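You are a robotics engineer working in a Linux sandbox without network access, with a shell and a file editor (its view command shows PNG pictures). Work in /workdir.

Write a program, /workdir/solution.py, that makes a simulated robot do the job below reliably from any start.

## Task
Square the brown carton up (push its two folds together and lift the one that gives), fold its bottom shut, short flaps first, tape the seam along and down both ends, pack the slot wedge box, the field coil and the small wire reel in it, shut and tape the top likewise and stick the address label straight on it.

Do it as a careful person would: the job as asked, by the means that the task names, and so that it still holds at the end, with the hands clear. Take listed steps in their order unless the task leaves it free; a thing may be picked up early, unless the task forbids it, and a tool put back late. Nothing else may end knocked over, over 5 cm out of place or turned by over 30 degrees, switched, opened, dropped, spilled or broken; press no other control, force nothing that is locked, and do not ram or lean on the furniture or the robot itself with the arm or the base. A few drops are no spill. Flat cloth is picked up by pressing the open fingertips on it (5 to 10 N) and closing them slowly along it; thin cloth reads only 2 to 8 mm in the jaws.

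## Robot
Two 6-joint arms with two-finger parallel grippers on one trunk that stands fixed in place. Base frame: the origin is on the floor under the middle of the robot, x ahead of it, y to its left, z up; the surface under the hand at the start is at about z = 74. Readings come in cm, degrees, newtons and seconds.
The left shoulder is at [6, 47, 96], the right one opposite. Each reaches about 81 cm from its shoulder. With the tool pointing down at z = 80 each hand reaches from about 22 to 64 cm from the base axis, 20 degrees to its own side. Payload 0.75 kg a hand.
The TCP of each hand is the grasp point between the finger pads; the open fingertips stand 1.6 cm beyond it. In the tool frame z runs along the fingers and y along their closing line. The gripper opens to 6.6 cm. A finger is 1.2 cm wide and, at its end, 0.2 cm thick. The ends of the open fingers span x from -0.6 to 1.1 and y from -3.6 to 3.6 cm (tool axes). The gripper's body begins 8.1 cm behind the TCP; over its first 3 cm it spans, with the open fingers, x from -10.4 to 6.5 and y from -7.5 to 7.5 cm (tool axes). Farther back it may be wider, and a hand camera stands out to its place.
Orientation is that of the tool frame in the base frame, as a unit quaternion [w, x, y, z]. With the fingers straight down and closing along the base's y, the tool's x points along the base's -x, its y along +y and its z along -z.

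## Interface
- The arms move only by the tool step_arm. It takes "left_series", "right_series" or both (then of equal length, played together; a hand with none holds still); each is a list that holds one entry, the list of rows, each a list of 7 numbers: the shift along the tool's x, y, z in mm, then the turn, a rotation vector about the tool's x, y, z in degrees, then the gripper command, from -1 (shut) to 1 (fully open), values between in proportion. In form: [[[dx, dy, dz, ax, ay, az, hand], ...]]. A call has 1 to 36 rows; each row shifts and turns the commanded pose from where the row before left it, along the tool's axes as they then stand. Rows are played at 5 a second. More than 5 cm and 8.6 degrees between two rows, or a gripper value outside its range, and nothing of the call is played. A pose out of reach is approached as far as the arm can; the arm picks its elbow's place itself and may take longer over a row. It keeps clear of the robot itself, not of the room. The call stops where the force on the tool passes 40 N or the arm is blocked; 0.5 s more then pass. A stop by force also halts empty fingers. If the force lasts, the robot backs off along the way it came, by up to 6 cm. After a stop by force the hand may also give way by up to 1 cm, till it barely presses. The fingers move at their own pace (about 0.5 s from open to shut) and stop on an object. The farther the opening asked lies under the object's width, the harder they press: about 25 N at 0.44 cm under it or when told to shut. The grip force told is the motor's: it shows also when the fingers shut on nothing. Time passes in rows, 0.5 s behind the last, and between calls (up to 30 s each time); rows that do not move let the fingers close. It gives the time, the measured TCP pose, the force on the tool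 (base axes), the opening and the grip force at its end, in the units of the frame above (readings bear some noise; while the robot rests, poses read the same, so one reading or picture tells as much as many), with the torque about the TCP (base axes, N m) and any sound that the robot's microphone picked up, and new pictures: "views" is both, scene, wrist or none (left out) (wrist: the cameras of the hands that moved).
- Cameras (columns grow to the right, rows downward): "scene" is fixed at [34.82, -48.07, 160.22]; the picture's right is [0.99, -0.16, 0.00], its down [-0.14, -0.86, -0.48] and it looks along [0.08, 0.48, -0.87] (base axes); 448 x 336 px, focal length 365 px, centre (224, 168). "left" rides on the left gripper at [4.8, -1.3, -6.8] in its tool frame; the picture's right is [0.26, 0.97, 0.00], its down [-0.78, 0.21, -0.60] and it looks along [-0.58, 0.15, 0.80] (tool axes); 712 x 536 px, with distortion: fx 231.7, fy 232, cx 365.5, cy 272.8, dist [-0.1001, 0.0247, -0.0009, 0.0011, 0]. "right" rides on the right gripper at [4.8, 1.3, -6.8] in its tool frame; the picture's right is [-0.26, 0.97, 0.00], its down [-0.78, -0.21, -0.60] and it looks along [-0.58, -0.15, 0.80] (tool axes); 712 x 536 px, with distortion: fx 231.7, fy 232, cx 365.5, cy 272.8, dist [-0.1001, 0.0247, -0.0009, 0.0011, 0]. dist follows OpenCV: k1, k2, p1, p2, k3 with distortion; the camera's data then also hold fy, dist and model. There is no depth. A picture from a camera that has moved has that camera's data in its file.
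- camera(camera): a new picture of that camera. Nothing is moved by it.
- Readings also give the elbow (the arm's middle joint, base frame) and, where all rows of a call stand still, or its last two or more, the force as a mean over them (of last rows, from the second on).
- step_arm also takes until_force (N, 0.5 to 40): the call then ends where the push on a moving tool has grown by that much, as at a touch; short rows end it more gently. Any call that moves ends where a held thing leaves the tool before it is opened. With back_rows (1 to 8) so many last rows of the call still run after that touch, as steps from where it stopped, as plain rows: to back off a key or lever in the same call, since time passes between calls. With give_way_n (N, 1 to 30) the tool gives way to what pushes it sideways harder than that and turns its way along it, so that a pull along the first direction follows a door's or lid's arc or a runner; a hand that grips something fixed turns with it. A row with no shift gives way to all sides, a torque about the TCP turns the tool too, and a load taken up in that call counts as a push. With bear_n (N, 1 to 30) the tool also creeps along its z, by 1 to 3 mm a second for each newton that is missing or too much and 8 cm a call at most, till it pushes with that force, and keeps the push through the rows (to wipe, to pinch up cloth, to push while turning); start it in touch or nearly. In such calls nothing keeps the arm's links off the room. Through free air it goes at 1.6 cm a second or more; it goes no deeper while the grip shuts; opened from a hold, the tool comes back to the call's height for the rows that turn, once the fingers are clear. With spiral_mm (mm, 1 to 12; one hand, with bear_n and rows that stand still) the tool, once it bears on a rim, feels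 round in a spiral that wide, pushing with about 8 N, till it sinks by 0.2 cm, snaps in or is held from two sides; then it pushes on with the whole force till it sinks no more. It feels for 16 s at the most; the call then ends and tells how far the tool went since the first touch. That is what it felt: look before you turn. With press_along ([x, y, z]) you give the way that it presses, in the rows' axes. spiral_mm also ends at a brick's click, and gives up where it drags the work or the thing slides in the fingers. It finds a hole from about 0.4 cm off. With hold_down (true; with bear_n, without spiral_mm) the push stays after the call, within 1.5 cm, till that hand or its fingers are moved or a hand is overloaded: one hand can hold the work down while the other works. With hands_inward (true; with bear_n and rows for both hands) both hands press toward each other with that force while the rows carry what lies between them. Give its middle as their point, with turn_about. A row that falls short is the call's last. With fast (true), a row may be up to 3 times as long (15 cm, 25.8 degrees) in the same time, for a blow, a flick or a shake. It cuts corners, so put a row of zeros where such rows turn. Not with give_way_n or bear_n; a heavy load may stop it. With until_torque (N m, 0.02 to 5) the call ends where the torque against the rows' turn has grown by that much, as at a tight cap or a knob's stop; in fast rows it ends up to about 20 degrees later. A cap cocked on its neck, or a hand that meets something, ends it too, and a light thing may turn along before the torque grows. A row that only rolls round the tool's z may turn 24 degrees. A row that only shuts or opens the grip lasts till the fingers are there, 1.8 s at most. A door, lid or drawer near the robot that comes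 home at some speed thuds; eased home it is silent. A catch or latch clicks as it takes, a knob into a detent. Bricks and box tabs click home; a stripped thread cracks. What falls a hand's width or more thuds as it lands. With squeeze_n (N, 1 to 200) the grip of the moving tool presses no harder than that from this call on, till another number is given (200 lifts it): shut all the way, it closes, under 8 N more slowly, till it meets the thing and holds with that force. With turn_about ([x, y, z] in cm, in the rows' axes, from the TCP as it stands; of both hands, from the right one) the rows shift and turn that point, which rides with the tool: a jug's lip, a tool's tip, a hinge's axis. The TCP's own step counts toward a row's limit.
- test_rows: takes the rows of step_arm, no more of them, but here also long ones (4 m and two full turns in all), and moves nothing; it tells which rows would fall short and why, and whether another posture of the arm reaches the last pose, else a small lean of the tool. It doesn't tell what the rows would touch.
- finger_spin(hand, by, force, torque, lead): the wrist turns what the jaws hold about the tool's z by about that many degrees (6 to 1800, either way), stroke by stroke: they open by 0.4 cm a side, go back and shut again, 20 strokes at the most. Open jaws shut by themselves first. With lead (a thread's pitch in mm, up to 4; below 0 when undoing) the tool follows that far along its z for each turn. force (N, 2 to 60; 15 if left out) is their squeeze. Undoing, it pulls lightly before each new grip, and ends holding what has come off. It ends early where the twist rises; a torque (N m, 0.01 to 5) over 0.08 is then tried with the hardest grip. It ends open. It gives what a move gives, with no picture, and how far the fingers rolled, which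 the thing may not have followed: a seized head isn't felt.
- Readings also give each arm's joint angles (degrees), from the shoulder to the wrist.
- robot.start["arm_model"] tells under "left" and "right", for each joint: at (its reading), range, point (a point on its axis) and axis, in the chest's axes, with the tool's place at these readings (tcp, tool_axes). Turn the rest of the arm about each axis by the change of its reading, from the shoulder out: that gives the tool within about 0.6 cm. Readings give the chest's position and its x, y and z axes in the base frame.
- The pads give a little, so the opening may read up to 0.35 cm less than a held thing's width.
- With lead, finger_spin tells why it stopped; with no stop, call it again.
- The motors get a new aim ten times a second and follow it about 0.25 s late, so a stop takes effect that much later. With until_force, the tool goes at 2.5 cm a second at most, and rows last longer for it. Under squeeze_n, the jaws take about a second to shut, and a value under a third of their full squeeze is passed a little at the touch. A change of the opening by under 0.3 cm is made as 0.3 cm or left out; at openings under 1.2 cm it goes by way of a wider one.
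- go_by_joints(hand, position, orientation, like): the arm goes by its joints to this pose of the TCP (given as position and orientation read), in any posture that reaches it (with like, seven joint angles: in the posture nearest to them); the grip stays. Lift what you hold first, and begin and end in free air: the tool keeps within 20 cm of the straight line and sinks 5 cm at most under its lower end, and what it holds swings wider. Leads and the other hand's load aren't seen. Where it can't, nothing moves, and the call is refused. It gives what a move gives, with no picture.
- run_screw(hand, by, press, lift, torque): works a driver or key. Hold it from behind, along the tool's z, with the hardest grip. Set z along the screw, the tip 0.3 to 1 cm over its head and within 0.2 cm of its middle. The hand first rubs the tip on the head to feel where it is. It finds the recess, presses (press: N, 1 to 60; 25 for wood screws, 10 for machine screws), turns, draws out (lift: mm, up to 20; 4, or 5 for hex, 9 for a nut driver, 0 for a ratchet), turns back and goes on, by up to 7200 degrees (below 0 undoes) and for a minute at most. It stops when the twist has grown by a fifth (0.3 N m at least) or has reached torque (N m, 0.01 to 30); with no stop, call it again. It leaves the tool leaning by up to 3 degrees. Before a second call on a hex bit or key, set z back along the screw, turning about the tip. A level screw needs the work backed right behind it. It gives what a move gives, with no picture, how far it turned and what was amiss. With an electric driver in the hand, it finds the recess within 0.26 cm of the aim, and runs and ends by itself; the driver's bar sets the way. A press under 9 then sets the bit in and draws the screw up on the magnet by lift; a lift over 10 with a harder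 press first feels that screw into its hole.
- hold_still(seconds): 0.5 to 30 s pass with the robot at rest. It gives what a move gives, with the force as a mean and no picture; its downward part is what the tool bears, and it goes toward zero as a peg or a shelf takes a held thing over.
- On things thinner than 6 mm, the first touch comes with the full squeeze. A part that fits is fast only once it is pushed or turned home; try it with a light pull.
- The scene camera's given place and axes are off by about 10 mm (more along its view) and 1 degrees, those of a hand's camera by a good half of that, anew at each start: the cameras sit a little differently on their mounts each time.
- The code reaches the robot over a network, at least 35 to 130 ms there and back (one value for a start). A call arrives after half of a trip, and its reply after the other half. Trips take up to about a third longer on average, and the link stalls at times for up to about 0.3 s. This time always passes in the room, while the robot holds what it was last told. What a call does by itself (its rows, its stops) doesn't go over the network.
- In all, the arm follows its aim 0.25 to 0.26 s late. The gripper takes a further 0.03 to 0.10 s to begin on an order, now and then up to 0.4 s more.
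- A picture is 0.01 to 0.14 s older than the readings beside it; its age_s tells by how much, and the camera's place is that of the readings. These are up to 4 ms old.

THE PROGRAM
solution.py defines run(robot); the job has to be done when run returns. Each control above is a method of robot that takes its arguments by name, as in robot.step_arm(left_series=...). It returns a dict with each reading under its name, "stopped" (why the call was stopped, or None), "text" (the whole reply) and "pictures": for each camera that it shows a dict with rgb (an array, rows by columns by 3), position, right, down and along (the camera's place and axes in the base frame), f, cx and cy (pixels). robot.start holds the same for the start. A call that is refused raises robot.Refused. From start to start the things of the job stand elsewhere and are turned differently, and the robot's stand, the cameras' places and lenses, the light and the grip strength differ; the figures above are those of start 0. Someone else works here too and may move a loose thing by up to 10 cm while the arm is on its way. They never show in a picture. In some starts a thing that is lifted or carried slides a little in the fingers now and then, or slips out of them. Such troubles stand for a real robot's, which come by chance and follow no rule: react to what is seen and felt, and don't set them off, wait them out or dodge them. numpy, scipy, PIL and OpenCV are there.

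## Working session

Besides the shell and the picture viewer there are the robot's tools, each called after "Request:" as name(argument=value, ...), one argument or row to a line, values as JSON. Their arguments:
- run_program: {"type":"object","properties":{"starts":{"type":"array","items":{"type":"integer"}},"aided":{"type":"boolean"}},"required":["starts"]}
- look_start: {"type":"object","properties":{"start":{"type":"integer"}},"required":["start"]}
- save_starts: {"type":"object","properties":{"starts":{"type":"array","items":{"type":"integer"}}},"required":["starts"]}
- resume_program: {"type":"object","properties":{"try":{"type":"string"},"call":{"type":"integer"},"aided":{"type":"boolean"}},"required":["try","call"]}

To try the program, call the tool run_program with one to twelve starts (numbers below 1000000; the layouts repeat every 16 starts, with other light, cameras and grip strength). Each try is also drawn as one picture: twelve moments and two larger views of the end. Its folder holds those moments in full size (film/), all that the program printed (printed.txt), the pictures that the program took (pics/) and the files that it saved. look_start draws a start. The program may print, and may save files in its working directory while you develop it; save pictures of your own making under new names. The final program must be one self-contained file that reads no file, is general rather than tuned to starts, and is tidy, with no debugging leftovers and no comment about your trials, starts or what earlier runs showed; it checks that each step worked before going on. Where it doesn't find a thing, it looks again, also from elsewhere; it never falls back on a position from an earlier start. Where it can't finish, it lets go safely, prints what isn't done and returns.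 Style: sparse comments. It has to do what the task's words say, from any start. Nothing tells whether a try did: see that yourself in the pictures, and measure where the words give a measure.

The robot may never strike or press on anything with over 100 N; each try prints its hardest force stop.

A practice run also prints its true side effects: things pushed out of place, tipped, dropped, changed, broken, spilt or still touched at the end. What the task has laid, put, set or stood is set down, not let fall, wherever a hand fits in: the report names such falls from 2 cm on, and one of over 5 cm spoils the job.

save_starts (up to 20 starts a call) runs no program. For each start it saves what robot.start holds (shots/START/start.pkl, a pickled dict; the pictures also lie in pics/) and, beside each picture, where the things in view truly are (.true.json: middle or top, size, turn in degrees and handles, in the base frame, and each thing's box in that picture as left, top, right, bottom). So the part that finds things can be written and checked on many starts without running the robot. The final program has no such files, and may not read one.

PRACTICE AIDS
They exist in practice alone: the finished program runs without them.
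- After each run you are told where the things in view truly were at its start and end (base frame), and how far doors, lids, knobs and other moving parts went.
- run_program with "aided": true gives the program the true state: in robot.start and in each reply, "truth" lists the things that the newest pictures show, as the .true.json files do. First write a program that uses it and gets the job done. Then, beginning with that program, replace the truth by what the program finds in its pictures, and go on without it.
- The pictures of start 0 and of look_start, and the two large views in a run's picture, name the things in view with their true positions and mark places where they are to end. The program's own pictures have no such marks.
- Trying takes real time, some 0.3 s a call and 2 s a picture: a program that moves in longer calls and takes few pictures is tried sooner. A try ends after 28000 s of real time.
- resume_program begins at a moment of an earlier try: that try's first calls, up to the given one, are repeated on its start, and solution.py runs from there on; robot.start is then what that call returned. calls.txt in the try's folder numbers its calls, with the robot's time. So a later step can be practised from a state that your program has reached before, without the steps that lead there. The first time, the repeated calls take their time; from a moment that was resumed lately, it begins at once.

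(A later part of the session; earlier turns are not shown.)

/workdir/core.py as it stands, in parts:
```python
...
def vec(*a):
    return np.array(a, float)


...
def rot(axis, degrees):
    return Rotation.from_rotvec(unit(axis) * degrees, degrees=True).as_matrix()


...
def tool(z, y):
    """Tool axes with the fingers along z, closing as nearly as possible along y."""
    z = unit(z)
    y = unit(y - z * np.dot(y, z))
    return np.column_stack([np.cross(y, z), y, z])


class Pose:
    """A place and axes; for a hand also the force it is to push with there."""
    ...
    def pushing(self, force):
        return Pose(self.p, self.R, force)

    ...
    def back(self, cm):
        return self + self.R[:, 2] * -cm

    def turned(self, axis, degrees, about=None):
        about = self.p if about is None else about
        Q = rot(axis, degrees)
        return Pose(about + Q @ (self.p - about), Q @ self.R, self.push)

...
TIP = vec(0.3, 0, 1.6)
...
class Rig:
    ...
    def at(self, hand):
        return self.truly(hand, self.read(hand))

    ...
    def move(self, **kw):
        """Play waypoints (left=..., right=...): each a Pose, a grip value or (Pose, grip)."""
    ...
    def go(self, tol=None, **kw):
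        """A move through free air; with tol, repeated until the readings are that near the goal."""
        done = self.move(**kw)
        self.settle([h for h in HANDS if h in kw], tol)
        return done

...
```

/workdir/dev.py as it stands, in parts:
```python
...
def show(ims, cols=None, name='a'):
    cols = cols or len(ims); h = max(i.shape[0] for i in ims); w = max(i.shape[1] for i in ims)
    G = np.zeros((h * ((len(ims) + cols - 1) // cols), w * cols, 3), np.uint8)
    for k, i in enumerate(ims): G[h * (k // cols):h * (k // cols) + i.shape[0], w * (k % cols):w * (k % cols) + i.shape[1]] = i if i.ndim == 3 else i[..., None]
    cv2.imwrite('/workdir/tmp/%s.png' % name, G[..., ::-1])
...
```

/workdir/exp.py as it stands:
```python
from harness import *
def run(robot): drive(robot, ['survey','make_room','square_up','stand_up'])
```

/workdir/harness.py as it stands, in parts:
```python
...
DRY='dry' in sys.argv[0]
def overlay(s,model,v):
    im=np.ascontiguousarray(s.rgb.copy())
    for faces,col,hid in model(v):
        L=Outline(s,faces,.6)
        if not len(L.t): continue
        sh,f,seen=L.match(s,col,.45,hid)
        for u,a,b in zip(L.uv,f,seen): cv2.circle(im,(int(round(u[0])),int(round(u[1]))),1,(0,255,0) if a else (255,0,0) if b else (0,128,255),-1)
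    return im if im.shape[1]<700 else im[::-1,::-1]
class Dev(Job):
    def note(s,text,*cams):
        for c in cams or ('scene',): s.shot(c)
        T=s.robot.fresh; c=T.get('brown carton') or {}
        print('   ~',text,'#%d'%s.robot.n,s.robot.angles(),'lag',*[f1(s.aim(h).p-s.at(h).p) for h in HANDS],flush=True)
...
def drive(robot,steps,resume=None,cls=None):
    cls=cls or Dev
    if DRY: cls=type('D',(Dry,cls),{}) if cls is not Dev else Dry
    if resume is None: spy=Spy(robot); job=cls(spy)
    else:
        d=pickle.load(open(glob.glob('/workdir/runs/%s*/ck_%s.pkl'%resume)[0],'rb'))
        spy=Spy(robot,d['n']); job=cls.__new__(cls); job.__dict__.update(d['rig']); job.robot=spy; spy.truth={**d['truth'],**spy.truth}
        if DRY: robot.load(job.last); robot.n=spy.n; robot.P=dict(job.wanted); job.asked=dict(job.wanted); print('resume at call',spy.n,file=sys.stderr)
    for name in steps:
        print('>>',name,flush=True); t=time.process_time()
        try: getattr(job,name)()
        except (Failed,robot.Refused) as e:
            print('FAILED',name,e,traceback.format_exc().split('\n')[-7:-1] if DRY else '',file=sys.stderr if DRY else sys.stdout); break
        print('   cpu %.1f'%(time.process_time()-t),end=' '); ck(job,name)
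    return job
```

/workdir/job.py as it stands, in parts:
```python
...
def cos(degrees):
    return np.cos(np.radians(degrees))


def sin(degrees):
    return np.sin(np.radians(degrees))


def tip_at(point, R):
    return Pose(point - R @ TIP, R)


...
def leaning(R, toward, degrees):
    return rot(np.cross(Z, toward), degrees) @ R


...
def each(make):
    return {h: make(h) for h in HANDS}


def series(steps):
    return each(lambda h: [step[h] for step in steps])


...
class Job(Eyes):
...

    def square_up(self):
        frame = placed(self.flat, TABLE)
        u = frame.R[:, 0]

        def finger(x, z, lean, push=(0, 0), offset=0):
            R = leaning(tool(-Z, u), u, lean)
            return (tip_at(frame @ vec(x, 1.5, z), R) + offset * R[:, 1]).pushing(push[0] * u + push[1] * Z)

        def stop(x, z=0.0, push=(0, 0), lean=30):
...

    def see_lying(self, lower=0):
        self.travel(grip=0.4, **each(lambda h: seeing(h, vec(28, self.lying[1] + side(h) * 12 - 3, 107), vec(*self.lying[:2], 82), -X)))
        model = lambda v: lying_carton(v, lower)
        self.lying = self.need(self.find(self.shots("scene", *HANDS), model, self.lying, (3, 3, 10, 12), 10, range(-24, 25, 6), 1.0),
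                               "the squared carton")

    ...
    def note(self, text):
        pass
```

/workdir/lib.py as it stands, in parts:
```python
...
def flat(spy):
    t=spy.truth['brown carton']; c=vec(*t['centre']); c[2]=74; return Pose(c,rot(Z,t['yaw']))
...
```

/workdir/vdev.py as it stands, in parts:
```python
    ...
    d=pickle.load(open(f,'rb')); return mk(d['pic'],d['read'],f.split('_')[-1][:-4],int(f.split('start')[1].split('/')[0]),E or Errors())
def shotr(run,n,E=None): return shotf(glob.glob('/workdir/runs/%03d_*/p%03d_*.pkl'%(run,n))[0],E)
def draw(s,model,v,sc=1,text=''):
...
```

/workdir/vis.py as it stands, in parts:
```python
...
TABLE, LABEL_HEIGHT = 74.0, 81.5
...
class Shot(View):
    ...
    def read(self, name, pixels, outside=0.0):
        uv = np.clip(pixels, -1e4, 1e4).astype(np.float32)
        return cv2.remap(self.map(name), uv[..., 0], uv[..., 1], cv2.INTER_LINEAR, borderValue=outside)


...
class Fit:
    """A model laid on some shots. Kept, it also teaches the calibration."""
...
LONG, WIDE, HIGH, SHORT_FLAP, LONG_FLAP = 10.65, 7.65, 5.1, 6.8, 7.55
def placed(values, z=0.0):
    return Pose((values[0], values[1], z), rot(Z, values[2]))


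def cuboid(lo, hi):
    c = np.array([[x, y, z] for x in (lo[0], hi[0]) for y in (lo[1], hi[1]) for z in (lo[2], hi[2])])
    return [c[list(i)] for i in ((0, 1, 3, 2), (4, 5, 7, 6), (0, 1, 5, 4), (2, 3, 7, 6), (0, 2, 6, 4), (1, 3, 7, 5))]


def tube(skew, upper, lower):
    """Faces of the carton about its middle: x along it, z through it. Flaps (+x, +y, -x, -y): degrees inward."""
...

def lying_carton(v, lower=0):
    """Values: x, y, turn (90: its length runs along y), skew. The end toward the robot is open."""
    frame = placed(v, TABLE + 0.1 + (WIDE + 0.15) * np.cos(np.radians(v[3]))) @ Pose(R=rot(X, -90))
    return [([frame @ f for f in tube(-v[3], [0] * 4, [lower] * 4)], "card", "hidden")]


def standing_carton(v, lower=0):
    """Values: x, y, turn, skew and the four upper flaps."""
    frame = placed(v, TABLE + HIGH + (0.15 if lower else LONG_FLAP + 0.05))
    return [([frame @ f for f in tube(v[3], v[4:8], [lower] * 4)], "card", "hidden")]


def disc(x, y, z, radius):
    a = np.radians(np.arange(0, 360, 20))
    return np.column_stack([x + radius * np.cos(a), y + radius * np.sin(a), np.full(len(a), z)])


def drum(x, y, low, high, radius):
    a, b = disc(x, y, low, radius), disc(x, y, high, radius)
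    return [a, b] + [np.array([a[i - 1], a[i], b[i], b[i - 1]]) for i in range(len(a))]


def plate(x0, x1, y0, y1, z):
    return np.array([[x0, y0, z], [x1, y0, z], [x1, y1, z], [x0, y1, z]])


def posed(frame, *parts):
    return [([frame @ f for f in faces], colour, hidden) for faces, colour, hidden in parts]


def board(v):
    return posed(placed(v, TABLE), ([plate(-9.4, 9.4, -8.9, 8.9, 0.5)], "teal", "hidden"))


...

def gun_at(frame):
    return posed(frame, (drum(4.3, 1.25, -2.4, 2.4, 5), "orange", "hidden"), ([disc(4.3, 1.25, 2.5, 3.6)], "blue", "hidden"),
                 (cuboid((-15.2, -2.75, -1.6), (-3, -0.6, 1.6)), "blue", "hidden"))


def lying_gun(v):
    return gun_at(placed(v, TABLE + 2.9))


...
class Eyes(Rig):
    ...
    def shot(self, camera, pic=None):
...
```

View /workdir/tmp/a.png

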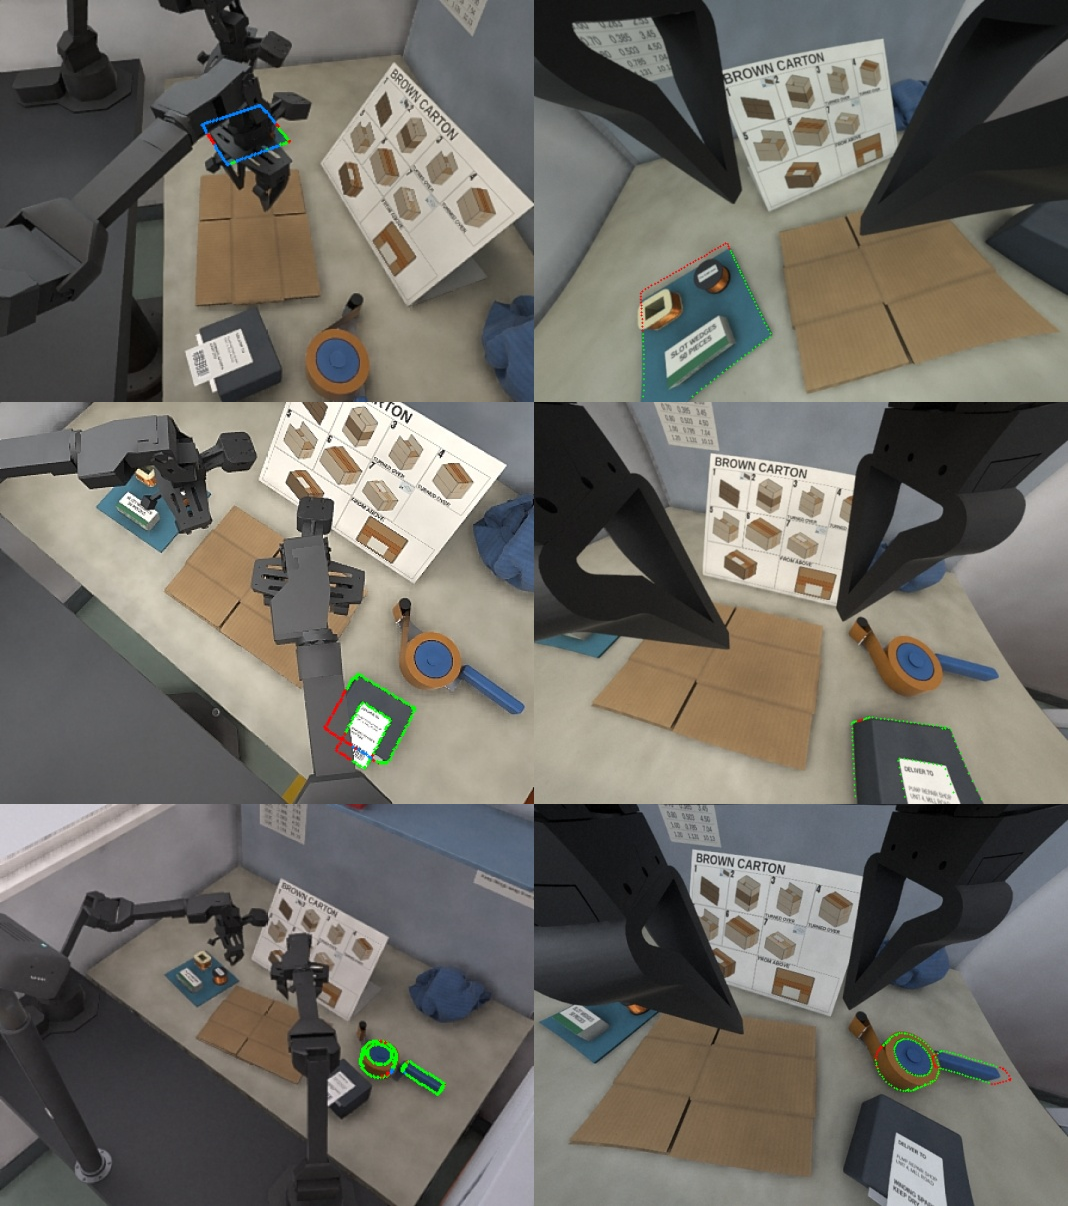

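```bash
cd /workdir && python3 - <<'EOF'
s=open('job.py').read()
a=s.index('    def square_up(self):'); b=s.index('    def see_lying')
s=s[:a]+'''    def finger(self, x, z, lean, push=(0, 0), offset=0.0):
        """A hand closing along the carton, its tip x along and z above the middle of the wall it lies on."""
        frame = placed(self.lying, TABLE)
        R = leaning(tool(-Z, frame.R[:, 0]), frame.R[:, 0], lean)
        return (tip_at(frame @ vec(x, 1.5, z), R) + offset * R[:, 1]).pushing(frame.R @ vec(push[0], 0, push[1]))

    def touching(self, hand, push=0 * Z):
        return self.at(hand).pushing(push)

    def toggle(self, squeeze):
        """Push the folds together and lift the right one until the walls stand."""
        self.lying = vec(*(placed(self.flat) @ vec(18 - LONG, 0, 0))[:2], self.flat[2], 0)
        u, finger = placed(self.lying).R[:, 0], self.finger

        def lifter(angle):
            return finger(-LONG - 14.8 * cos(angle), 14.8 * sin(angle), -6 - 0.25 * angle)

        def tips(gap, z, push=0):
            return dict(left=finger(LONG + gap, z, 30, (-push, 0)), right=lifter(0).pushing(push * u) - gap * u + z * Z)

        self.go(grip=-1, **series([tips(1, 10), tips(1, 2)]))
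        self.move(speed=4, **tips(1, -0.15), rest=1)
        low = each(lambda h: self.at(h).p[2] - tips(1, 0)[h].p[2] + 0.05)
        self.move(speed=3, **each(lambda h: tips(0.1, low[h], 8)[h]), rest=1)
        stop, shift = self.at("left"), self.at("right").p - lifter(0).p
        self.move(left=stop.pushing(-squeeze * u - 7 * Z), right=(lifter(0) + shift).pushing(squeeze * u))
        self.note("squeezed")
        self.move(speed=3, right=[(lifter(a) + shift).pushing(squeeze * u) for a in (6, 12)], rest=2)
        self.note("lifted")
        self.move(speed=6, left=[stop.pushing(-f * u - 6 * Z) for f in (8, 3, 0)],
                  right=[(lifter(a) + shift).pushing(f * u) for a, f in ((20, 8), (35, 3), (50, 0), (65, 0), (80, 0))])
        self.note("80")
        self.go(speed=10, right=[lifter(a) + shift for a in (65, 50, 35)] + [lifter(30) - 3 * u + 3 * Z])
        self.lying[:2] += u[:2] * np.dot(stop.p - tips(0.5, 0)["left"].p, u)
        self.note("released")

    def overbend(self):
        """Fold the walls well past square, so that they spring back to it."""
        u, finger = placed(self.lying).R[:, 0], self.finger

        def corner(angle):
            return -LONG - 15.6 * cos(angle), 0.3 + 15.5 * sin(angle)

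        def scoop(angle, out=0.0):
            (x, z), below, slope = corner(angle), 2.5 + angle / 60, max(angle, 47)
            return finger(x + below * cos(slope) - out, z - below * sin(slope), -43, offset=3.3)

        def saddle(angle, force):
            x, z = corner(angle)
            return finger(x + 5.6, z, angle + np.degrees(np.arcsin(0.848 * sin(angle))) - 180, (0, -force), -3.3)

        def bender(angle, force, lift=0.0):
            x, z = corner(angle)
            return finger(x + 2 * LONG - 4, z + lift, 20, (0, -force))

        stop = self.at("left").turned(np.cross(Z, u), 3, self.at("left") @ TIP)
        self.go(right=[(scoop(36, 4) + 2 * Z, 1.0), scoop(32, 2)])
        self.move(speed=7, left=stop.pushing(-5 * Z), right=[scoop(a) for a in (36, 50, 65, 78)])
        self.note("scooped")
        self.move(speed=5, right=[saddle(83, 0), saddle(84, 12)])
        self.note("saddled")
        self.go(speed=10, left=[stop, stop + 4 * u + 5 * Z, finger(LONG + 7, 19, 25)])
        self.note("alone")
        self.move(speed=6, right=[saddle(a, 12) for a in (90, 97)], left=bender(97, 0, 3))
        self.note("97")
        self.move(speed=5, left=[bender(97, 0), bender(97, 10)])
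        self.go(right=[saddle(97, 0), saddle(97, 0).back(3), saddle(97, 0).back(9)])
        self.note("handed")
        self.move(speed=6, left=[bender(107, 10), bender(116, 8), bender(125, 6), bender(134, 5)], rest=5)
        self.note("134")
        self.go(speed=6, left=[bender(a, 0, (134 - a) / 25) for a in (125, 112, 100)] + [bender(95, 0, 7)])
        self.note("free")

    def square_up(self):
        self.toggle(14)
        self.overbend()

'''+s[b:]
s=s.replace("self.go(grip=-1, **series([tips(1, 10), tips(1, 2)]))","self.go(**series([tips(1, 10), tips(1, 2)]))")
open('job.py','w').write(s)
v=open('vis.py').read()
v=v.replace('plate(-9.4, 9.4, -8.9, 8.9, 0.5)','plate(-8.7, 8.7, -9.15, 9.15, 0.5)')
a=v.index('def lying_carton'); b=v.index('def standing_carton')
v=v[:a]+'''def lying_carton(v, lower=0):
    """Values: the middle and turn of the wall it lies on, and the skew. The end toward the robot is open."""
    s = np.radians(v[3])
    frame = placed(v, TABLE + 0.1) @ Pose((WIDE + 0.15) * vec(np.sin(s), 0, np.cos(s)), rot(X, -90))
    return [([frame @ f for f in tube(-v[3], [0] * 4, [lower] * 4)], "card", "hidden")]


'''+v[b:]
open('vis.py','w').write(v)
h=open('harness.py').read()
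h=h.replace("    cls=cls or Dev\n","    cls=cls or Dev\n    if not DRY: sys.stdout=open('log.txt','w')\n").replace("    return job\n","    sys.stdout.flush(); return job\n")
open('harness.py','w').write(h)
EOF
cat > off.py <<'EOF'
"""offline access to a run's shots"""
from harness import *
def folder(run,st=None): return glob.glob('/workdir/runs/%03d_start%s'%(run,'*' if st is None else st))[0]
def load(run,st,n,errors=None):
    d=folder(run,st); f=glob.glob(d+'/p%03d_*.pkl'%n)[0]; cam=f.split('_')[-1][:-4]; p=pickle.load(open(f,'rb')); e=pickle.load(open(d+'/e%03d.pkl'%n,'rb'))
    j=Job.__new__(Job); j.last=p['read']; j.errors=errors or e['errors']; j.white=e['white']
    s=j.shot(cam,p['pic']); s.cam=cam; s.n=n; s.job=j; s.truth={t['name'].replace('brown carton ',''):t for t in p['read'].get('truth',[])}; return s
def state(run,st,name):
    d=pickle.load(open(folder(run,st)+'/ck_%s.pkl'%name,'rb')); j=Job.__new__(Job); j.__dict__.update(d['rig']); j.truth=d['truth']; return j
def over(S,model,v,cols=3,sc=.75): show([cv2.resize(np.ascontiguousarray(overlay(s,model,v)),(int(712*sc),int(536*sc)),interpolation=cv2.INTER_AREA) for s in S],cols)
def film(run,st,ns,cols=4,w=400):
    ims=[]
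    for n in ns:
        f=glob.glob(folder(run,st)+'/p%03d_*.pkl'%n)[0]; im=pickle.load(open(f,'rb'))['pic']['rgb']; im=im if im.shape[1]<700 else im[::-1,::-1]
        im=cv2.resize(np.ascontiguousarray(im),(w,w*3//4),interpolation=cv2.INTER_AREA); cv2.putText(im,str(n),(4,16),0,.55,(255,255,0),2); ims.append(im)
    show(ims,cols)
EOF
python3 - <<'EOF'
from off import *
np.set_printoptions(precision=2)
def gm(v):
    return posed(placed(v,TABLE+2.9),(drum(v[3],v[4],-2.4,v[5],v[6]),'orange','hidden'),([disc(v[3],v[4],v[5]+.1,v[7])],'blue','hidden'),(cuboid((v[8],-1.67-v[10],-v[11]),(v[9],-1.67+v[10],v[11])),'blue','hidden'))
for st,t in ((8,(56.9,-39.2,92)),(13,(54.7,-37.3,87))):
    E=load(70,st,8).job.errors; S=[load(70,st,n,E) for n in (2,4,6,8)]
    if st==8:
        from vdev import shotf
        for f in glob.glob('runs/041*/p13[13]*right*'):
            p=pickle.load(open(f,'rb')); j=S[0].job; j.last=p['read']; S.append(j.shot('right',p['pic']))
    v=vec(*t,4,1.25,2.4,5,3.6,-15,-3,1.1,1.4); f=Fit(E,S,gm,v,[.05,.05,.2]+[.6]*9,reach=1.2); print(f.values,f.grades.tolist())
    if st==8: over(S,gm,f.values)
EOF
python3 dry.py 8
```

```text
[ 56.9  -39.2   91.93   3.66   0.84   2.19   5.49   3.62 -15.08  -2.41   0.98   1.31] [[292, 320], [149, 195], [430, 464], [368, 428], [68, 155], [123, 223]]
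[ 54.7  -37.3   87.04   3.34   0.91   2.06   5.53   3.6  -14.97  -2.81   0.86   1.42] [[316, 318], [190, 214], [318, 322], [370, 424]]
dry ok: calls 41 rows 220DRY call 1 left room/pos/q 49.27050438009505 [41.7 31.1 98.5] [23.   7.1 95.6  2.  76.7 22.5] jump 2 q2 -13
```

View /workdir/tmp/a.png

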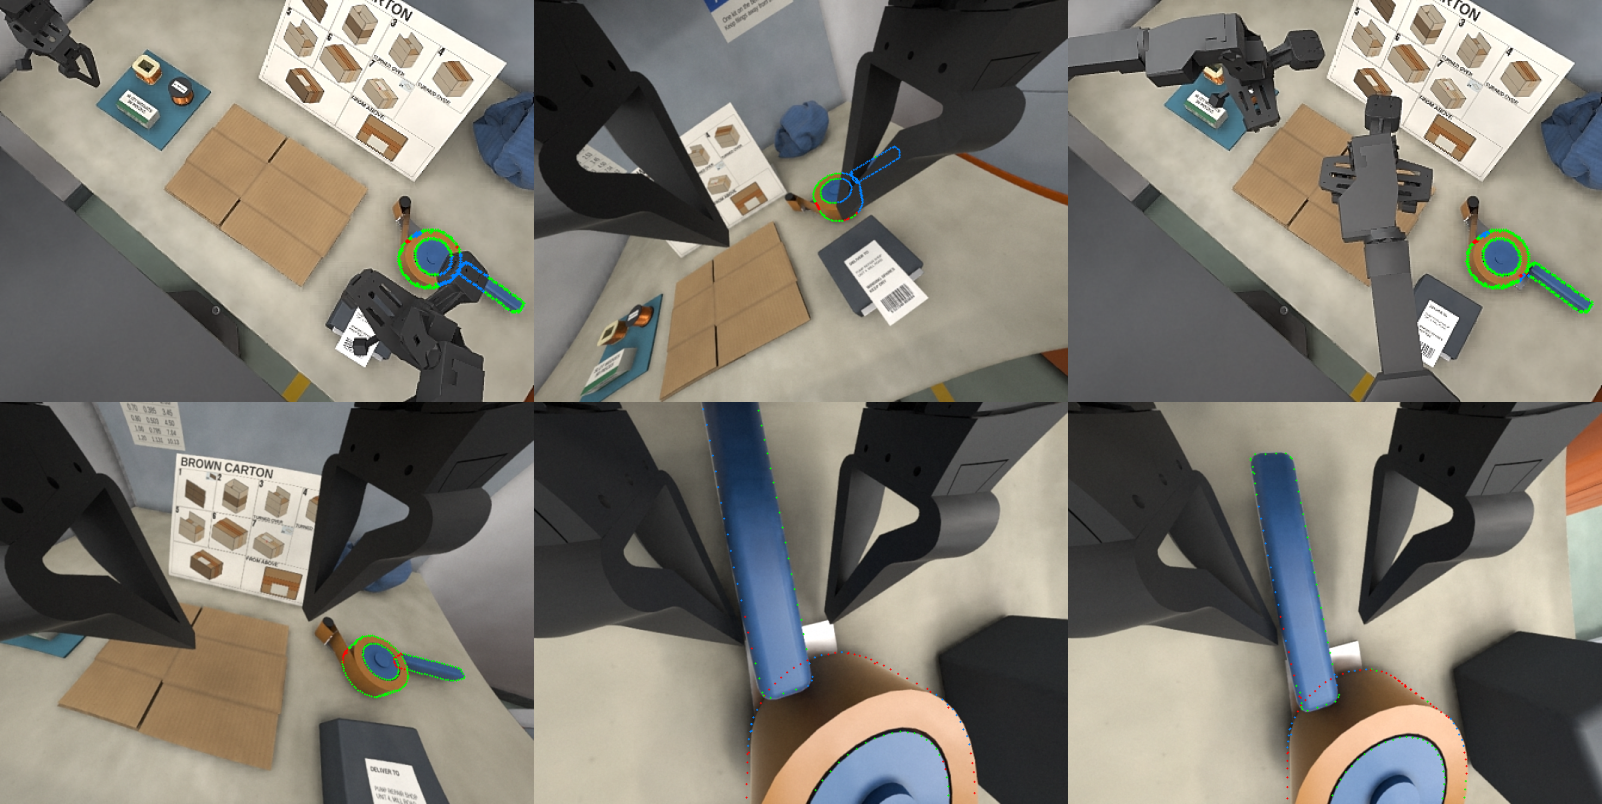

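```bash
cd /workdir && python3 - <<'EOF'
v=open('vis.py').read()
a=v.index('def gun_at'); b=v.index('def lying_gun')
v=v[:a]+'''def gun_at(frame):
    """Its x runs toward the nose, its z along the roll's axle."""
    return posed(frame, (drum(3.55, 0.88, -2.3, 2.2, 5.4), "orange", "hidden"),
                 ([disc(3.55, 0.88, 2.3, 3.6)], "blue", "hidden"),
                 (cuboid((-15, -2.62, -1.35), (-2.6, -0.72, 1.35)), "blue", "hidden"))


'''+v[b:]
open('vis.py','w').write(v)
EOF
cat > lg.sh <<'EOF'
#!/bin/bash
# lg.sh RUN [pattern] [width]
for d in /workdir/runs/$1_start*; do echo "=== $(basename $d)"; grep -E "${2:-~|FIT|FAILED|stopped|Error}" $d/log.txt | cut -c1-${3:-170}; done
EOF
chmod +x lg.sh; python3 dry.py 8
```

```text
dry ok: calls 41 rows 220
DRY call 1 left room/pos/q 49.27050438009505 [41.7 31.1 98.5] [23.   7.1 95.6  2.  76.7 22.5] jump 2 q2 -13
```

Request:
run_program(
  starts=[0,8,13],
  aided=true,
)

```text
start 0: the program ran to its end; ended at 67 s after 52 calls; force stops 0; side effects: none; picture: runs/071_start0/film.png
truly, at the start (base frame, cm): brown carton middle [41.8, 6.2, 74.2], turned -72.0 degrees; slot wedge box middle [42.2, 31.7, 76.1], turned -101.0 degrees; brown carton inside top [37.5, 4.9, 81.8], turned -72.0 degrees; field coil middle [51.9, 34.7, 76.2], turned -101.0 degrees; small wire reel middle [50.1, 25.1, 76.5], turned -101.0 degrees; address label middle [34.2, -33.2, 81.5], turned -80.0 degrees; brown carton back bottom flap middle [38.0, -10.8, 75.1], turned to 0.0 degrees (shut 90.0, open 0.0); packing board middle [46.9, 30.8, 74.3], turned -101.0 degrees; brown carton back wall middle [46.4, -8.0, 75.1], turned to 178.0 degrees (shut 90.0, open 0.0); brown carton front bottom flap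 middle [33.3, 3.5, 74.2], turned to 0.0 degrees (shut 90.0, open 0.0); brown carton left top flap middle [48.9, 11.8, 74.8], turned to 0.0 degrees (shut 90.0, open 0.0); brown carton left bottom flap middle [32.8, 6.5, 74.8], turned to 0.0 degrees (shut 90.0, open 0.0); brown carton left wall middle [40.8, 9.1, 74.8], turned to 2.0 degrees (shut 90.0, open 0.0); brown carton front top flap middle [50.2, 9.0, 74.2], turned to 0.0 degrees (shut 90.0, open 0.0); brown carton back top flap middle [54.9, -5.2, 75.1], turned to 0.0 degrees (shut 90.0, open 0.0); label feeder middle [37.4, -32.7, 77.7], turned -80.0 degrees
truly, at the end (base frame, cm): brown carton middle [42.9, 6.6, 74.2], turned -90.0 degrees; slot wedge box middle [42.2, 31.7, 76.1], turned -101.0 degrees; brown carton inside top [38.4, 6.6, 81.8], turned -90.0 degrees; field coil middle [51.9, 34.7, 76.2], turned -101.0 degrees; small wire reel middle [50.1, 25.1, 76.5], turned -101.0 degrees; address label middle [34.2, -33.2, 81.5], turned -80.0 degrees; brown carton back bottom flap middle [34.0, -8.4, 75.1], turned to 0.3 degrees (shut 90.0, open 0.0); brown carton left bottom flap middle [34.4, 9.6, 74.8], turned to 0.1 degrees (shut 90.0, open 0.0); brown carton back wall middle [42.9, -8.4, 75.1], turned to 178.0 degrees (shut 90.0, open 0.0); brown carton left wall middle [42.9, 9.6, 74.8], turned to 2.0 degrees (shut 90.0, open 0.0); brown carton front bottom flap middle [34.0, 6.5, 74.2], turned to 0.0 degrees (shut 90.0, open 0.0); brown carton back top flap middle [51.8, -8.4, 75.1], turned to 0.3 degrees (shut 90.0, open 0.0); brown carton left top flap middle [51.4, 9.6, 74.8], turned to 0.1 degrees (shut 90.0, open 0.0); brown carton front top flap middle [51.8, 6.6, 74.2], turned to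 -0.0 degrees (shut 90.0, open 0.0); packing board middle [46.9, 30.8, 74.3], turned -101.0 degrees; label feeder middle [37.4, -32.7, 77.7], turned -80.0 degrees
truly, parts that move: brown carton back bottom flap turns from 90 (shut) to 0 (open) degrees: 0 at the start, 0 to 0.3 on the way, 0.3 at the end; brown carton back wall turns from 90 (shut) to 0 (open) degrees: 178 at the start, 178 to 178 on the way, 178 at the end; brown carton front bottom flap turns from 90 (shut) to 0 (open) degrees: 0 at the start, 0 to 0.1 on the way, 0 at the end; brown carton left top flap turns from 90 (shut) to 0 (open) degrees: 0 at the start, 0 to 0.1 on the way, 0.1 at the end; brown carton left bottom flap turns from 90 (shut) to 0 (open) degrees: 0 at the start, 0 to 0.1 on the way, 0.1 at the end; brown carton left wall turns from 90 (shut) to 0 (open) degrees: 2 at the start, 2 to 2 on the way, 2 at the end; brown carton front top flap turns from 90 (shut) to 0 (open) degrees: 0 at the start, 0 to 0 on the way, -0 at the end; brown carton back top flap turns from 90 (shut) to 0 (open) degrees: 0 at the start, 0 to 0.3 on the way, 0.3 at the end

start 8: the program ran to its end; ended at 64 s after 52 calls; force stops 0; side effects: none; picture: runs/071_start8/film.png
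truly, at the start (base frame, cm): brown carton middle [46.4, 6.7, 74.2], turned -86.0 degrees; slot wedge box middle [42.7, 32.4, 76.1], turned -86.0 degrees; brown carton inside top [42.0, 6.4, 81.8], turned -86.0 degrees; field coil middle [51.3, 37.8, 76.2], turned -86.0 degrees; small wire reel middle [52.0, 28.0, 76.5], turned -86.0 degrees; address label middle [35.3, -33.2, 81.5], turned -82.0 degrees; packing board middle [47.5, 32.7, 74.3], turned -86.0 degrees; brown carton back bottom flap middle [38.6, -8.8, 75.1], turned to 0.0 degrees (shut 90.0, open 0.0); brown carton back wall middle [47.5, -8.2, 75.1], turned to 178.0 degrees (shut 90.0, open 0.0); brown carton front bottom flap middle [37.6, 6.1, 74.2], turned to 0.0 degrees (shut 90.0, open 0.0); brown carton left bottom flap middle [37.8, 9.2, 74.8], turned to 0.0 degrees (shut 90.0, open 0.0); brown carton left wall middle [46.2, 9.8, 74.8], turned to 2.0 degrees (shut 90.0, open 0.0); label feeder middle [38.6, -32.7, 77.7], turned -82.0 degrees; brown carton back top flap middle [56.4, -7.6, 75.1], turned to 0.0 degrees (shut 90.0, open 0.0); brown carton left top flap middle [54.7, 10.4, 74.8], turned to 0.0 degrees (shut 90.0, open 0.0); brown carton front top flap middle [55.3, 7.4, 74.2], turned to 0.0 degrees (shut 90.0, open 0.0)
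truly, at the end (base frame, cm): brown carton middle [43.2, 8.6, 74.2], turned -90.0 degrees; slot wedge box middle [42.7, 32.4, 76.1], turned -86.0 degrees; brown carton inside top [38.8, 8.6, 81.9], turned -90.0 degrees; field coil middle [51.3, 37.8, 76.2], turned -86.0 degrees; small wire reel middle [52.0, 28.0, 76.5], turned -86.0 degrees; address label middle [35.3, -33.2, 81.5], turned -82.0 degrees; brown carton back bottom flap middle [34.4, -6.4, 75.1], turned to 0.4 degrees (shut 90.0, open 0.0); brown carton left bottom flap middle [34.8, 11.6, 74.8], turned to 0.2 degrees (shut 90.0, open 0.0); brown carton back wall middle [43.2, -6.4, 75.1], turned to 178.0 degrees (shut 90.0, open 0.0); brown carton left wall middle [43.2, 11.6, 74.8], turned to 2.0 degrees (shut 90.0, open 0.0); brown carton front bottom flap middle [34.4, 8.6, 74.2], turned to -0.0 degrees (shut 90.0, open 0.0); brown carton back top flap middle [52.1, -6.4, 75.1], turned to 0.4 degrees (shut 90.0, open 0.0); brown carton left top flap middle [51.7, 11.6, 74.8], turned to 0.2 degrees (shut 90.0, open 0.0); brown carton front top flap middle [52.1, 8.6, 74.2], turned to -0.0 degrees (shut 90.0, open 0.0); packing board middle [47.5, 32.7, 74.3], turned -86.0 degrees; label feeder middle [38.6, -32.7, 77.7], turned -82.0 degrees
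truly, parts that move: brown carton back bottom flap turns from 90 (shut) to 0 (open) degrees: 0 at the start, 0 to 0.4 on the way, 0.4 at the end; brown carton back wall turns from 90 (shut) to 0 (open) degrees: 178 at the start, 178 to 178 on the way, 178 at the end; brown carton front bottom flap turns from 90 (shut) to 0 (open) degrees: 0 at the start, 0 to 0.1 on the way, -0 at the end; brown carton left bottom flap turns from 90 (shut) to 0 (open) degrees: 0 at the start, 0 to 0.2 on the way, 0.2 at the end; brown carton left wall turns from 90 (shut) to 0 (open) degrees: 2 at the start, 2 to 2 on the way, 2 at the end; brown carton back top flap turns from 90 (shut) to 0 (open) degrees: 0 at the start, 0 to 0.4 on the way, 0.4 at the end; brown carton left top flap turns from 90 (shut) to 0 (open) degrees: 0 at the start, 0 to 0.2 on the way, 0.2 at the end; brown carton front top flap turns from 90 (shut) to 0 (open) degrees: 0 at the start, 0 to 0 on the way, -0 at the end

start 13: the program ran to its end; ended at 64 s after 52 calls; force stops 0; side effects: none; picture: runs/071_start13/film.png
truly, at the start (base frame, cm): brown carton middle [44.2, 6.5, 74.2], turned -95.0 degrees; slot wedge box middle [41.1, 31.1, 76.1], turned -72.0 degrees; brown carton inside top [39.8, 6.8, 81.8], turned -95.0 degrees; field coil middle [48.1, 38.5, 76.2], turned -72.0 degrees; small wire reel middle [51.2, 29.2, 76.5], turned -72.0 degrees; address label middle [34.0, -30.5, 81.5], turned -77.0 degrees; brown carton back bottom flap middle [34.2, -7.8, 75.1], turned to 0.0 degrees (shut 90.0, open 0.0); brown carton front bottom flap middle [35.4, 7.2, 74.2], turned to 0.0 degrees (shut 90.0, open 0.0); brown carton left bottom flap middle [36.0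, 10.2, 74.8], turned to 0.0 degrees (shut 90.0, open 0.0); brown carton back wall middle [43.0, -8.5, 75.1], turned to 178.0 degrees (shut 90.0, open 0.0); brown carton left wall middle [44.4, 9.5, 74.8], turned to 2.0 degrees (shut 90.0, open 0.0); packing board middle [45.7, 32.6, 74.3], turned -72.0 degrees; brown carton back top flap middle [51.9, -9.2, 75.1], turned to 0.0 degrees (shut 90.0, open 0.0); label feeder middle [37.2, -29.7, 77.7], turned -77.0 degrees; brown carton front top flap middle [53.1, 5.8, 74.2], turned to 0.0 degrees (shut 90.0, open 0.0); brown carton left top flap middle [52.9, 8.8, 74.8], turned to 0.0 degrees (shut 90.0, open 0.0)
truly, at the end (base frame, cm): brown carton middle [43.4, 7.8, 74.2], turned -90.0 degrees; slot wedge box middle [41.1, 31.1, 76.1], turned -72.0 degrees; brown carton inside top [39.0, 7.8, 81.8], turned -90.0 degrees; field coil middle [48.1, 38.5, 76.2], turned -72.0 degrees; small wire reel middle [51.2, 29.2, 76.5], turned -72.0 degrees; address label middle [34.0, -30.5, 81.5], turned -77.0 degrees; brown carton back bottom flap middle [34.5, -7.2, 75.1], turned to 0.2 degrees (shut 90.0, open 0.0); brown carton left bottom flap middle [34.9, 10.8, 74.8], turned to 0.1 degrees (shut 90.0, open 0.0); brown carton back wall middle [43.4, -7.2, 75.1], turned to 178.0 degrees (shut 90.0, open 0.0); brown carton right wall middle [43.4, -10.2, 74.4], turned to 2.0 degrees (shut 90.0, open 0.0); brown carton left wall middle [43.4, 10.8, 74.8], turned to 2.0 degrees (shut 90.0, open 0.0); brown carton front bottom flap middle [34.5, 7.8, 74.2], turned to 0.1 degrees (shut 90.0, open 0.0); brown carton back top flap middle [52.3, -7.2, 75.1], turned to 0.2 degrees (shut 90.0, open 0.0); brown carton left top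 flap middle [51.9, 10.8, 74.8], turned to 0.1 degrees (shut 90.0, open 0.0); label feeder middle [37.2, -29.7, 77.7], turned -77.0 degrees; brown carton front top flap middle [52.3, 7.8, 74.2], turned to 0.0 degrees (shut 90.0, open 0.0)
truly, parts that move: brown carton back bottom flap turns from 90 (shut) to 0 (open) degrees: 0 at the start, 0 to 0.2 on the way, 0.2 at the end; brown carton front bottom flap turns from 90 (shut) to 0 (open) degrees: 0 at the start, 0 to 0.1 on the way, 0.1 at the end; brown carton left bottom flap turns from 90 (shut) to 0 (open) degrees: 0 at the start, 0 to 0.1 on the way, 0.1 at the end; brown carton back wall turns from 90 (shut) to 0 (open) degrees: 178 at the start, 178 to 178 on the way, 178 at the end; brown carton left wall turns from 90 (shut) to 0 (open) degrees: 2 at the start, 2 to 2 on the way, 2 at the end; brown carton back top flap turns from 90 (shut) to 0 (open) degrees: 0 at the start, 0 to 0.2 on the way, 0.2 at the end; brown carton front top flap turns from 90 (shut) to 0 (open) degrees: 0 at the start, 0 to 0 on the way, 0 at the end; brown carton left top flap turns from 90 (shut) to 0 (open) degrees: 0 at the start, 0 to 0.1 on the way, 0.1 at the end
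```

```bash
cd /workdir && ./lg.sh 071
```

```text
=== 071_start0
   FIT flat_carton [2, 3, 4] [43.8 -0.7 108.4] grade 0.98 [[277, 287], [294, 296], [281, 283]] surprise 6
   FIT flat_carton [6, 7, 8] [44.0 -0.9 108.3] grade 0.99 [[206, 211], [211, 213], [219, 221]] surprise 3
   FIT board [6, 7] [46.5 30.2 -10.5] grade 0.72 [[18, 60], [112, 121]] surprise 4
   FIT feeder [6, 8] [34.2 -33.6 9.9] grade 0.87 [[228, 258], [120, 140]] surprise 1
   FIT lying_gun [6, 8] [54.6 -35.4 87.4] grade 0.92 [[420, 436], [364, 412]] surprise 4
   FIT flat_carton [10, 11, 12] [44.0 -1.0 108.4] grade 0.99 [[309, 315], [106, 106], [109, 109]] surprise 2
   FIT flat_carton [18, 19, 20] [42.7 -1.5 90.9] grade 0.98 [[309, 317], [101, 102], [110, 110]] surprise 1
   ~ squeezed #25 baw=178 | carton [42.9 6.2 74.2] yaw -89 tilt 0 lag [-0.0 0.0 0.0] [-0.1 0.0 -0.0]
   ~ lifted #27 baw=178 | carton [42.8 6.3 75.0] yaw -90 tilt 5 lag [-0.0 -0.0 0.0] [0.1 0.0 0.2]
#28 mv t=35.5 | L[41.2 17.9 75.1] F[1 0 -1] w0.0 | R[46.4 -16.3 89.2] F[10 6 -0] w0.0 stopped in row 18 (right hand): the arm was blocked (hand on something outside); the
   ~ 80 #29 baw=178 | carton [44.3 7.7 78.2] yaw -81 tilt 23 lag [0.0 0.0 0.0] [0.0 0.0 0.0]
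   ~ released #31 baw=178 | carton [42.9 6.8 74.2] yaw -90 tilt 0 pe gun [54.5 -35.5 76.9] yaw 87 tilt 0 lag [-0.0 -0.1 0.0] [0.0 0.0 0.0]
   ~ scooped #34 baw=178 | carton [42.9 6.6 74.2] yaw -90 tilt 0 lag [-0.0 0.2 -0.0] [-0.1 -0.1 -0.0]
   ~ saddled #36 baw=178 | carton [42.9 6.6 74.2] yaw -90 tilt 0 lag [-0.0 0.2 0.0] [0.3 0.5 1.7]
   ~ alone #38 baw=178 | carton [42.9 6.6 74.2] yaw -90 tilt 0 lag [0.0 0.0 0.0] [0.3 0.5 1.6]
   ~ 97 #40 baw=178 | carton [42.9 6.6 74.2] yaw -90 tilt 0 lag [-0.2 0.2 -0.1] [0.3 0.5 1.9]
   ~ handed #43 baw=178 | carton [42.9 6.6 74.2] yaw -90 tilt 0 lag [0.3 -0.2 1.2] [0.0 0.0 0.0]
   ~ 134 #45 baw=178 | carton [42.9 6.6 74.2] yaw -90 tilt 0 lag [0.2 -0.1 0.6] [-0.0 0.0 -0.2]
   ~ free #47 baw=178 | carton [42.9 6.6 74.2] yaw -90 tilt 0 lag [0.0 0.0 0.0] [-0.1 -0.0 -0.3]
   FIT box [50, 51, 52] [43.0 -8.0 90.5 16.3] grade 0.53 [[155, 255], [15, 206], [249, 331]] surprise 18
FAILED stand_up the squared carton was not found 
=== 071_start13
   FIT flat_carton [2, 3, 4] [43.6 -1.6 85.6] grade 0.99 [[291, 298], [263, 266], [289, 291]] surprise 12
   FIT flat_carton [6, 7, 8] [43.2 -1.5 85.7] grade 0.99 [[342, 350], [245, 246], [216, 218]] surprise 2
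   FIT board [6, 7] [45.2 31.7 18.5] grade 0.82 [[14, 18], [81, 98]] surprise 4
   FIT feeder [6, 8] [33.7 -31.1 12.7] grade 0.87 [[200, 204], [117, 161]] surprise 1
   FIT lying_gun [6, 8] [54.4 -37.6 87.5] grade 0.92 [[306, 312], [372, 428]] surprise 3
   FIT flat_carton [10, 11, 12] [43.3 -1.5 85.4] grade 0.99 [[261, 268], [132, 132], [151, 151]] surprise 3
   FIT flat_carton [18, 19, 20] [42.9 -0.2 90.3] grade 0.99 [[259, 263], [135, 137], [150, 150]] surprise 2
   ~ squeezed #25 baw=178 | carton [43.3 7.5 74.2] yaw -89 tilt 0 lag [-0.0 0.0 0.0] [0.1 -0.0 -0.0]
   ~ lifted #27 baw=178 | carton [43.3 7.6 75.0] yaw -90 tilt 4 lag [-0.0 0.0 0.0] [0.2 0.0 0.3]
#28 mv t=33.1 | L[42.6 19.3 75.7] F[-1 1 1] w0.0 | R[47.9 -14.9 90.4] F[8 4 1] w0.0 stopped in row 18 (right hand): the arm was blocked (hand on something outside); the c
   ~ 80 #29 baw=178 | carton [45.0 8.9 78.3] yaw -80 tilt 23 lag [0.0 0.0 0.0] [0.0 0.0 0.0]
   ~ released #31 baw=178 | carton [43.4 7.9 74.2] yaw -90 tilt 0 lag [-0.0 -0.1 -0.0] [0.0 0.0 0.0]
   ~ scooped #34 baw=178 | carton [43.4 7.8 74.2] yaw -90 tilt 0 lag [0.1 0.0 0.0] [-0.0 -0.1 -0.1]
   ~ saddled #36 baw=178 | carton [43.4 7.8 74.2] yaw -90 tilt 0 lag [0.1 0.0 0.0] [0.2 0.5 1.7]
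   ~ alone #38 baw=178 | carton [43.4 7.8 74.2] yaw -90 tilt 0 lag [0.0 0.0 0.0] [0.2 0.4 1.7]
   ~ 97 #40 baw=178 | carton [43.4 7.8 74.2] yaw -90 tilt 0 lag [0.1 0.1 -0.1] [0.3 0.3 1.9]
   ~ handed #43 baw=178 | carton [43.4 7.8 74.2] yaw -90 tilt 0 lag [0.5 -0.2 1.1] [0.0 0.0 0.0]
   ~ 134 #45 baw=178 | carton [43.4 7.8 74.2] yaw -90 tilt 0 lag [0.3 -0.2 0.7] [-0.0 -0.0 -0.2]
   ~ free #47 baw=178 | carton [43.4 7.8 74.2] yaw -90 tilt 0 lag [0.0 0.0 0.0] [-0.1 -0.0 -0.4]
   FIT box [50, 51, 52] [43.3 6.4 89.1 -2.5] grade 0.35 [[47, 227], [216, 370], [52, 309]] surprise 33
FAILED stand_up the squared carton was not found 
=== 071_start8
   FIT flat_carton [2, 3, 4] [46.9 -0.6 93.8] grade 0.99 [[384, 387], [257, 263], [300, 303]] surprise 8
   FIT flat_carton [6, 7, 8] [46.8 -0.5 93.7] grade 0.97 [[281, 302], [242, 243], [234, 234]] surprise 5
   FIT board [6, 7] [47.5 32.6 3.6] grade 0.89 [[52, 52], [92, 109]] surprise 3
   FIT feeder [6, 8] [35.3 -33.3 7.5] grade 0.75 [[175, 264], [135, 149]] surprise 1
   FIT lying_gun [6, 8] [56.7 -39.1 91.5] grade 0.89 [[428, 468], [370, 428]] surprise 4
   FIT flat_carton [10, 11, 12] [46.9 -0.5 93.5] grade 0.97 [[276, 289], [100, 100], [128, 128]] surprise 3
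   FIT flat_carton [18, 19, 20] [42.9 1.1 90.5] grade 0.99 [[309, 315], [101, 101], [128, 130]] surprise 2
   ~ squeezed #25 baw=178 | carton [43.0 8.1 74.2] yaw -89 tilt 0 lag [-0.0 0.0 0.0] [-0.0 -0.0 -0.0]
   ~ lifted #27 baw=178 | carton [43.0 8.2 75.0] yaw -89 tilt 4 lag [-0.0 -0.0 0.0] [0.2 0.0 0.3]
#28 mv t=33.4 | L[43.1 20.7 75.9] F[-3 2 5] w0.0 | R[48.0 -14.6 90.4] F[9 5 -1] w0.0 stopped in row 18 (right hand): the arm was blocked (hand on something outside); the 
   ~ 80 #29 baw=178 | carton [45.0 9.8 78.3] yaw -80 tilt 23 lag [0.0 0.0 0.0] [0.0 0.0 0.0]
   ~ released #31 baw=178 | carton [43.2 8.6 74.2] yaw -90 tilt 0 lag [0.0 -0.0 0.0] [0.0 0.0 0.0]
   ~ scooped #34 baw=178 | carton [43.2 8.6 74.2] yaw -90 tilt 0 lag [0.1 0.0 -0.0] [-0.1 -0.1 -0.1]
   ~ saddled #36 baw=178 | carton [43.2 8.6 74.2] yaw -90 tilt 0 lag [0.1 0.0 -0.0] [0.3 0.3 1.9]
   ~ alone #38 baw=178 | carton [43.2 8.6 74.2] yaw -90 tilt 0 lag [0.0 0.0 0.0] [0.3 0.3 1.9]
   ~ 97 #40 baw=178 | carton [43.2 8.6 74.2] yaw -90 tilt 0 lag [0.0 0.0 0.1] [0.5 0.4 1.8]
   ~ handed #43 baw=178 | carton [43.2 8.6 74.2] yaw -90 tilt 0 lag [0.5 -0.3 1.1] [0.0 0.0 0.0]
   ~ 134 #45 baw=178 | carton [43.2 8.6 74.2] yaw -90 tilt 0 lag [0.4 -0.3 0.6] [-0.1 0.0 -0.2]
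   ~ free #47 baw=178 | carton [43.2 8.6 74.2] yaw -90 tilt 0 lag [0.0 0.0 0.0] [-0.1 0.0 -0.4]
   FIT box [50, 51, 52] [43.1 4.8 89.6 -9.5] grade 0.28 [[116, 227], [27, 214], [41, 224]] surprise 6
FAILED stand_up the squared carton was not found 
```

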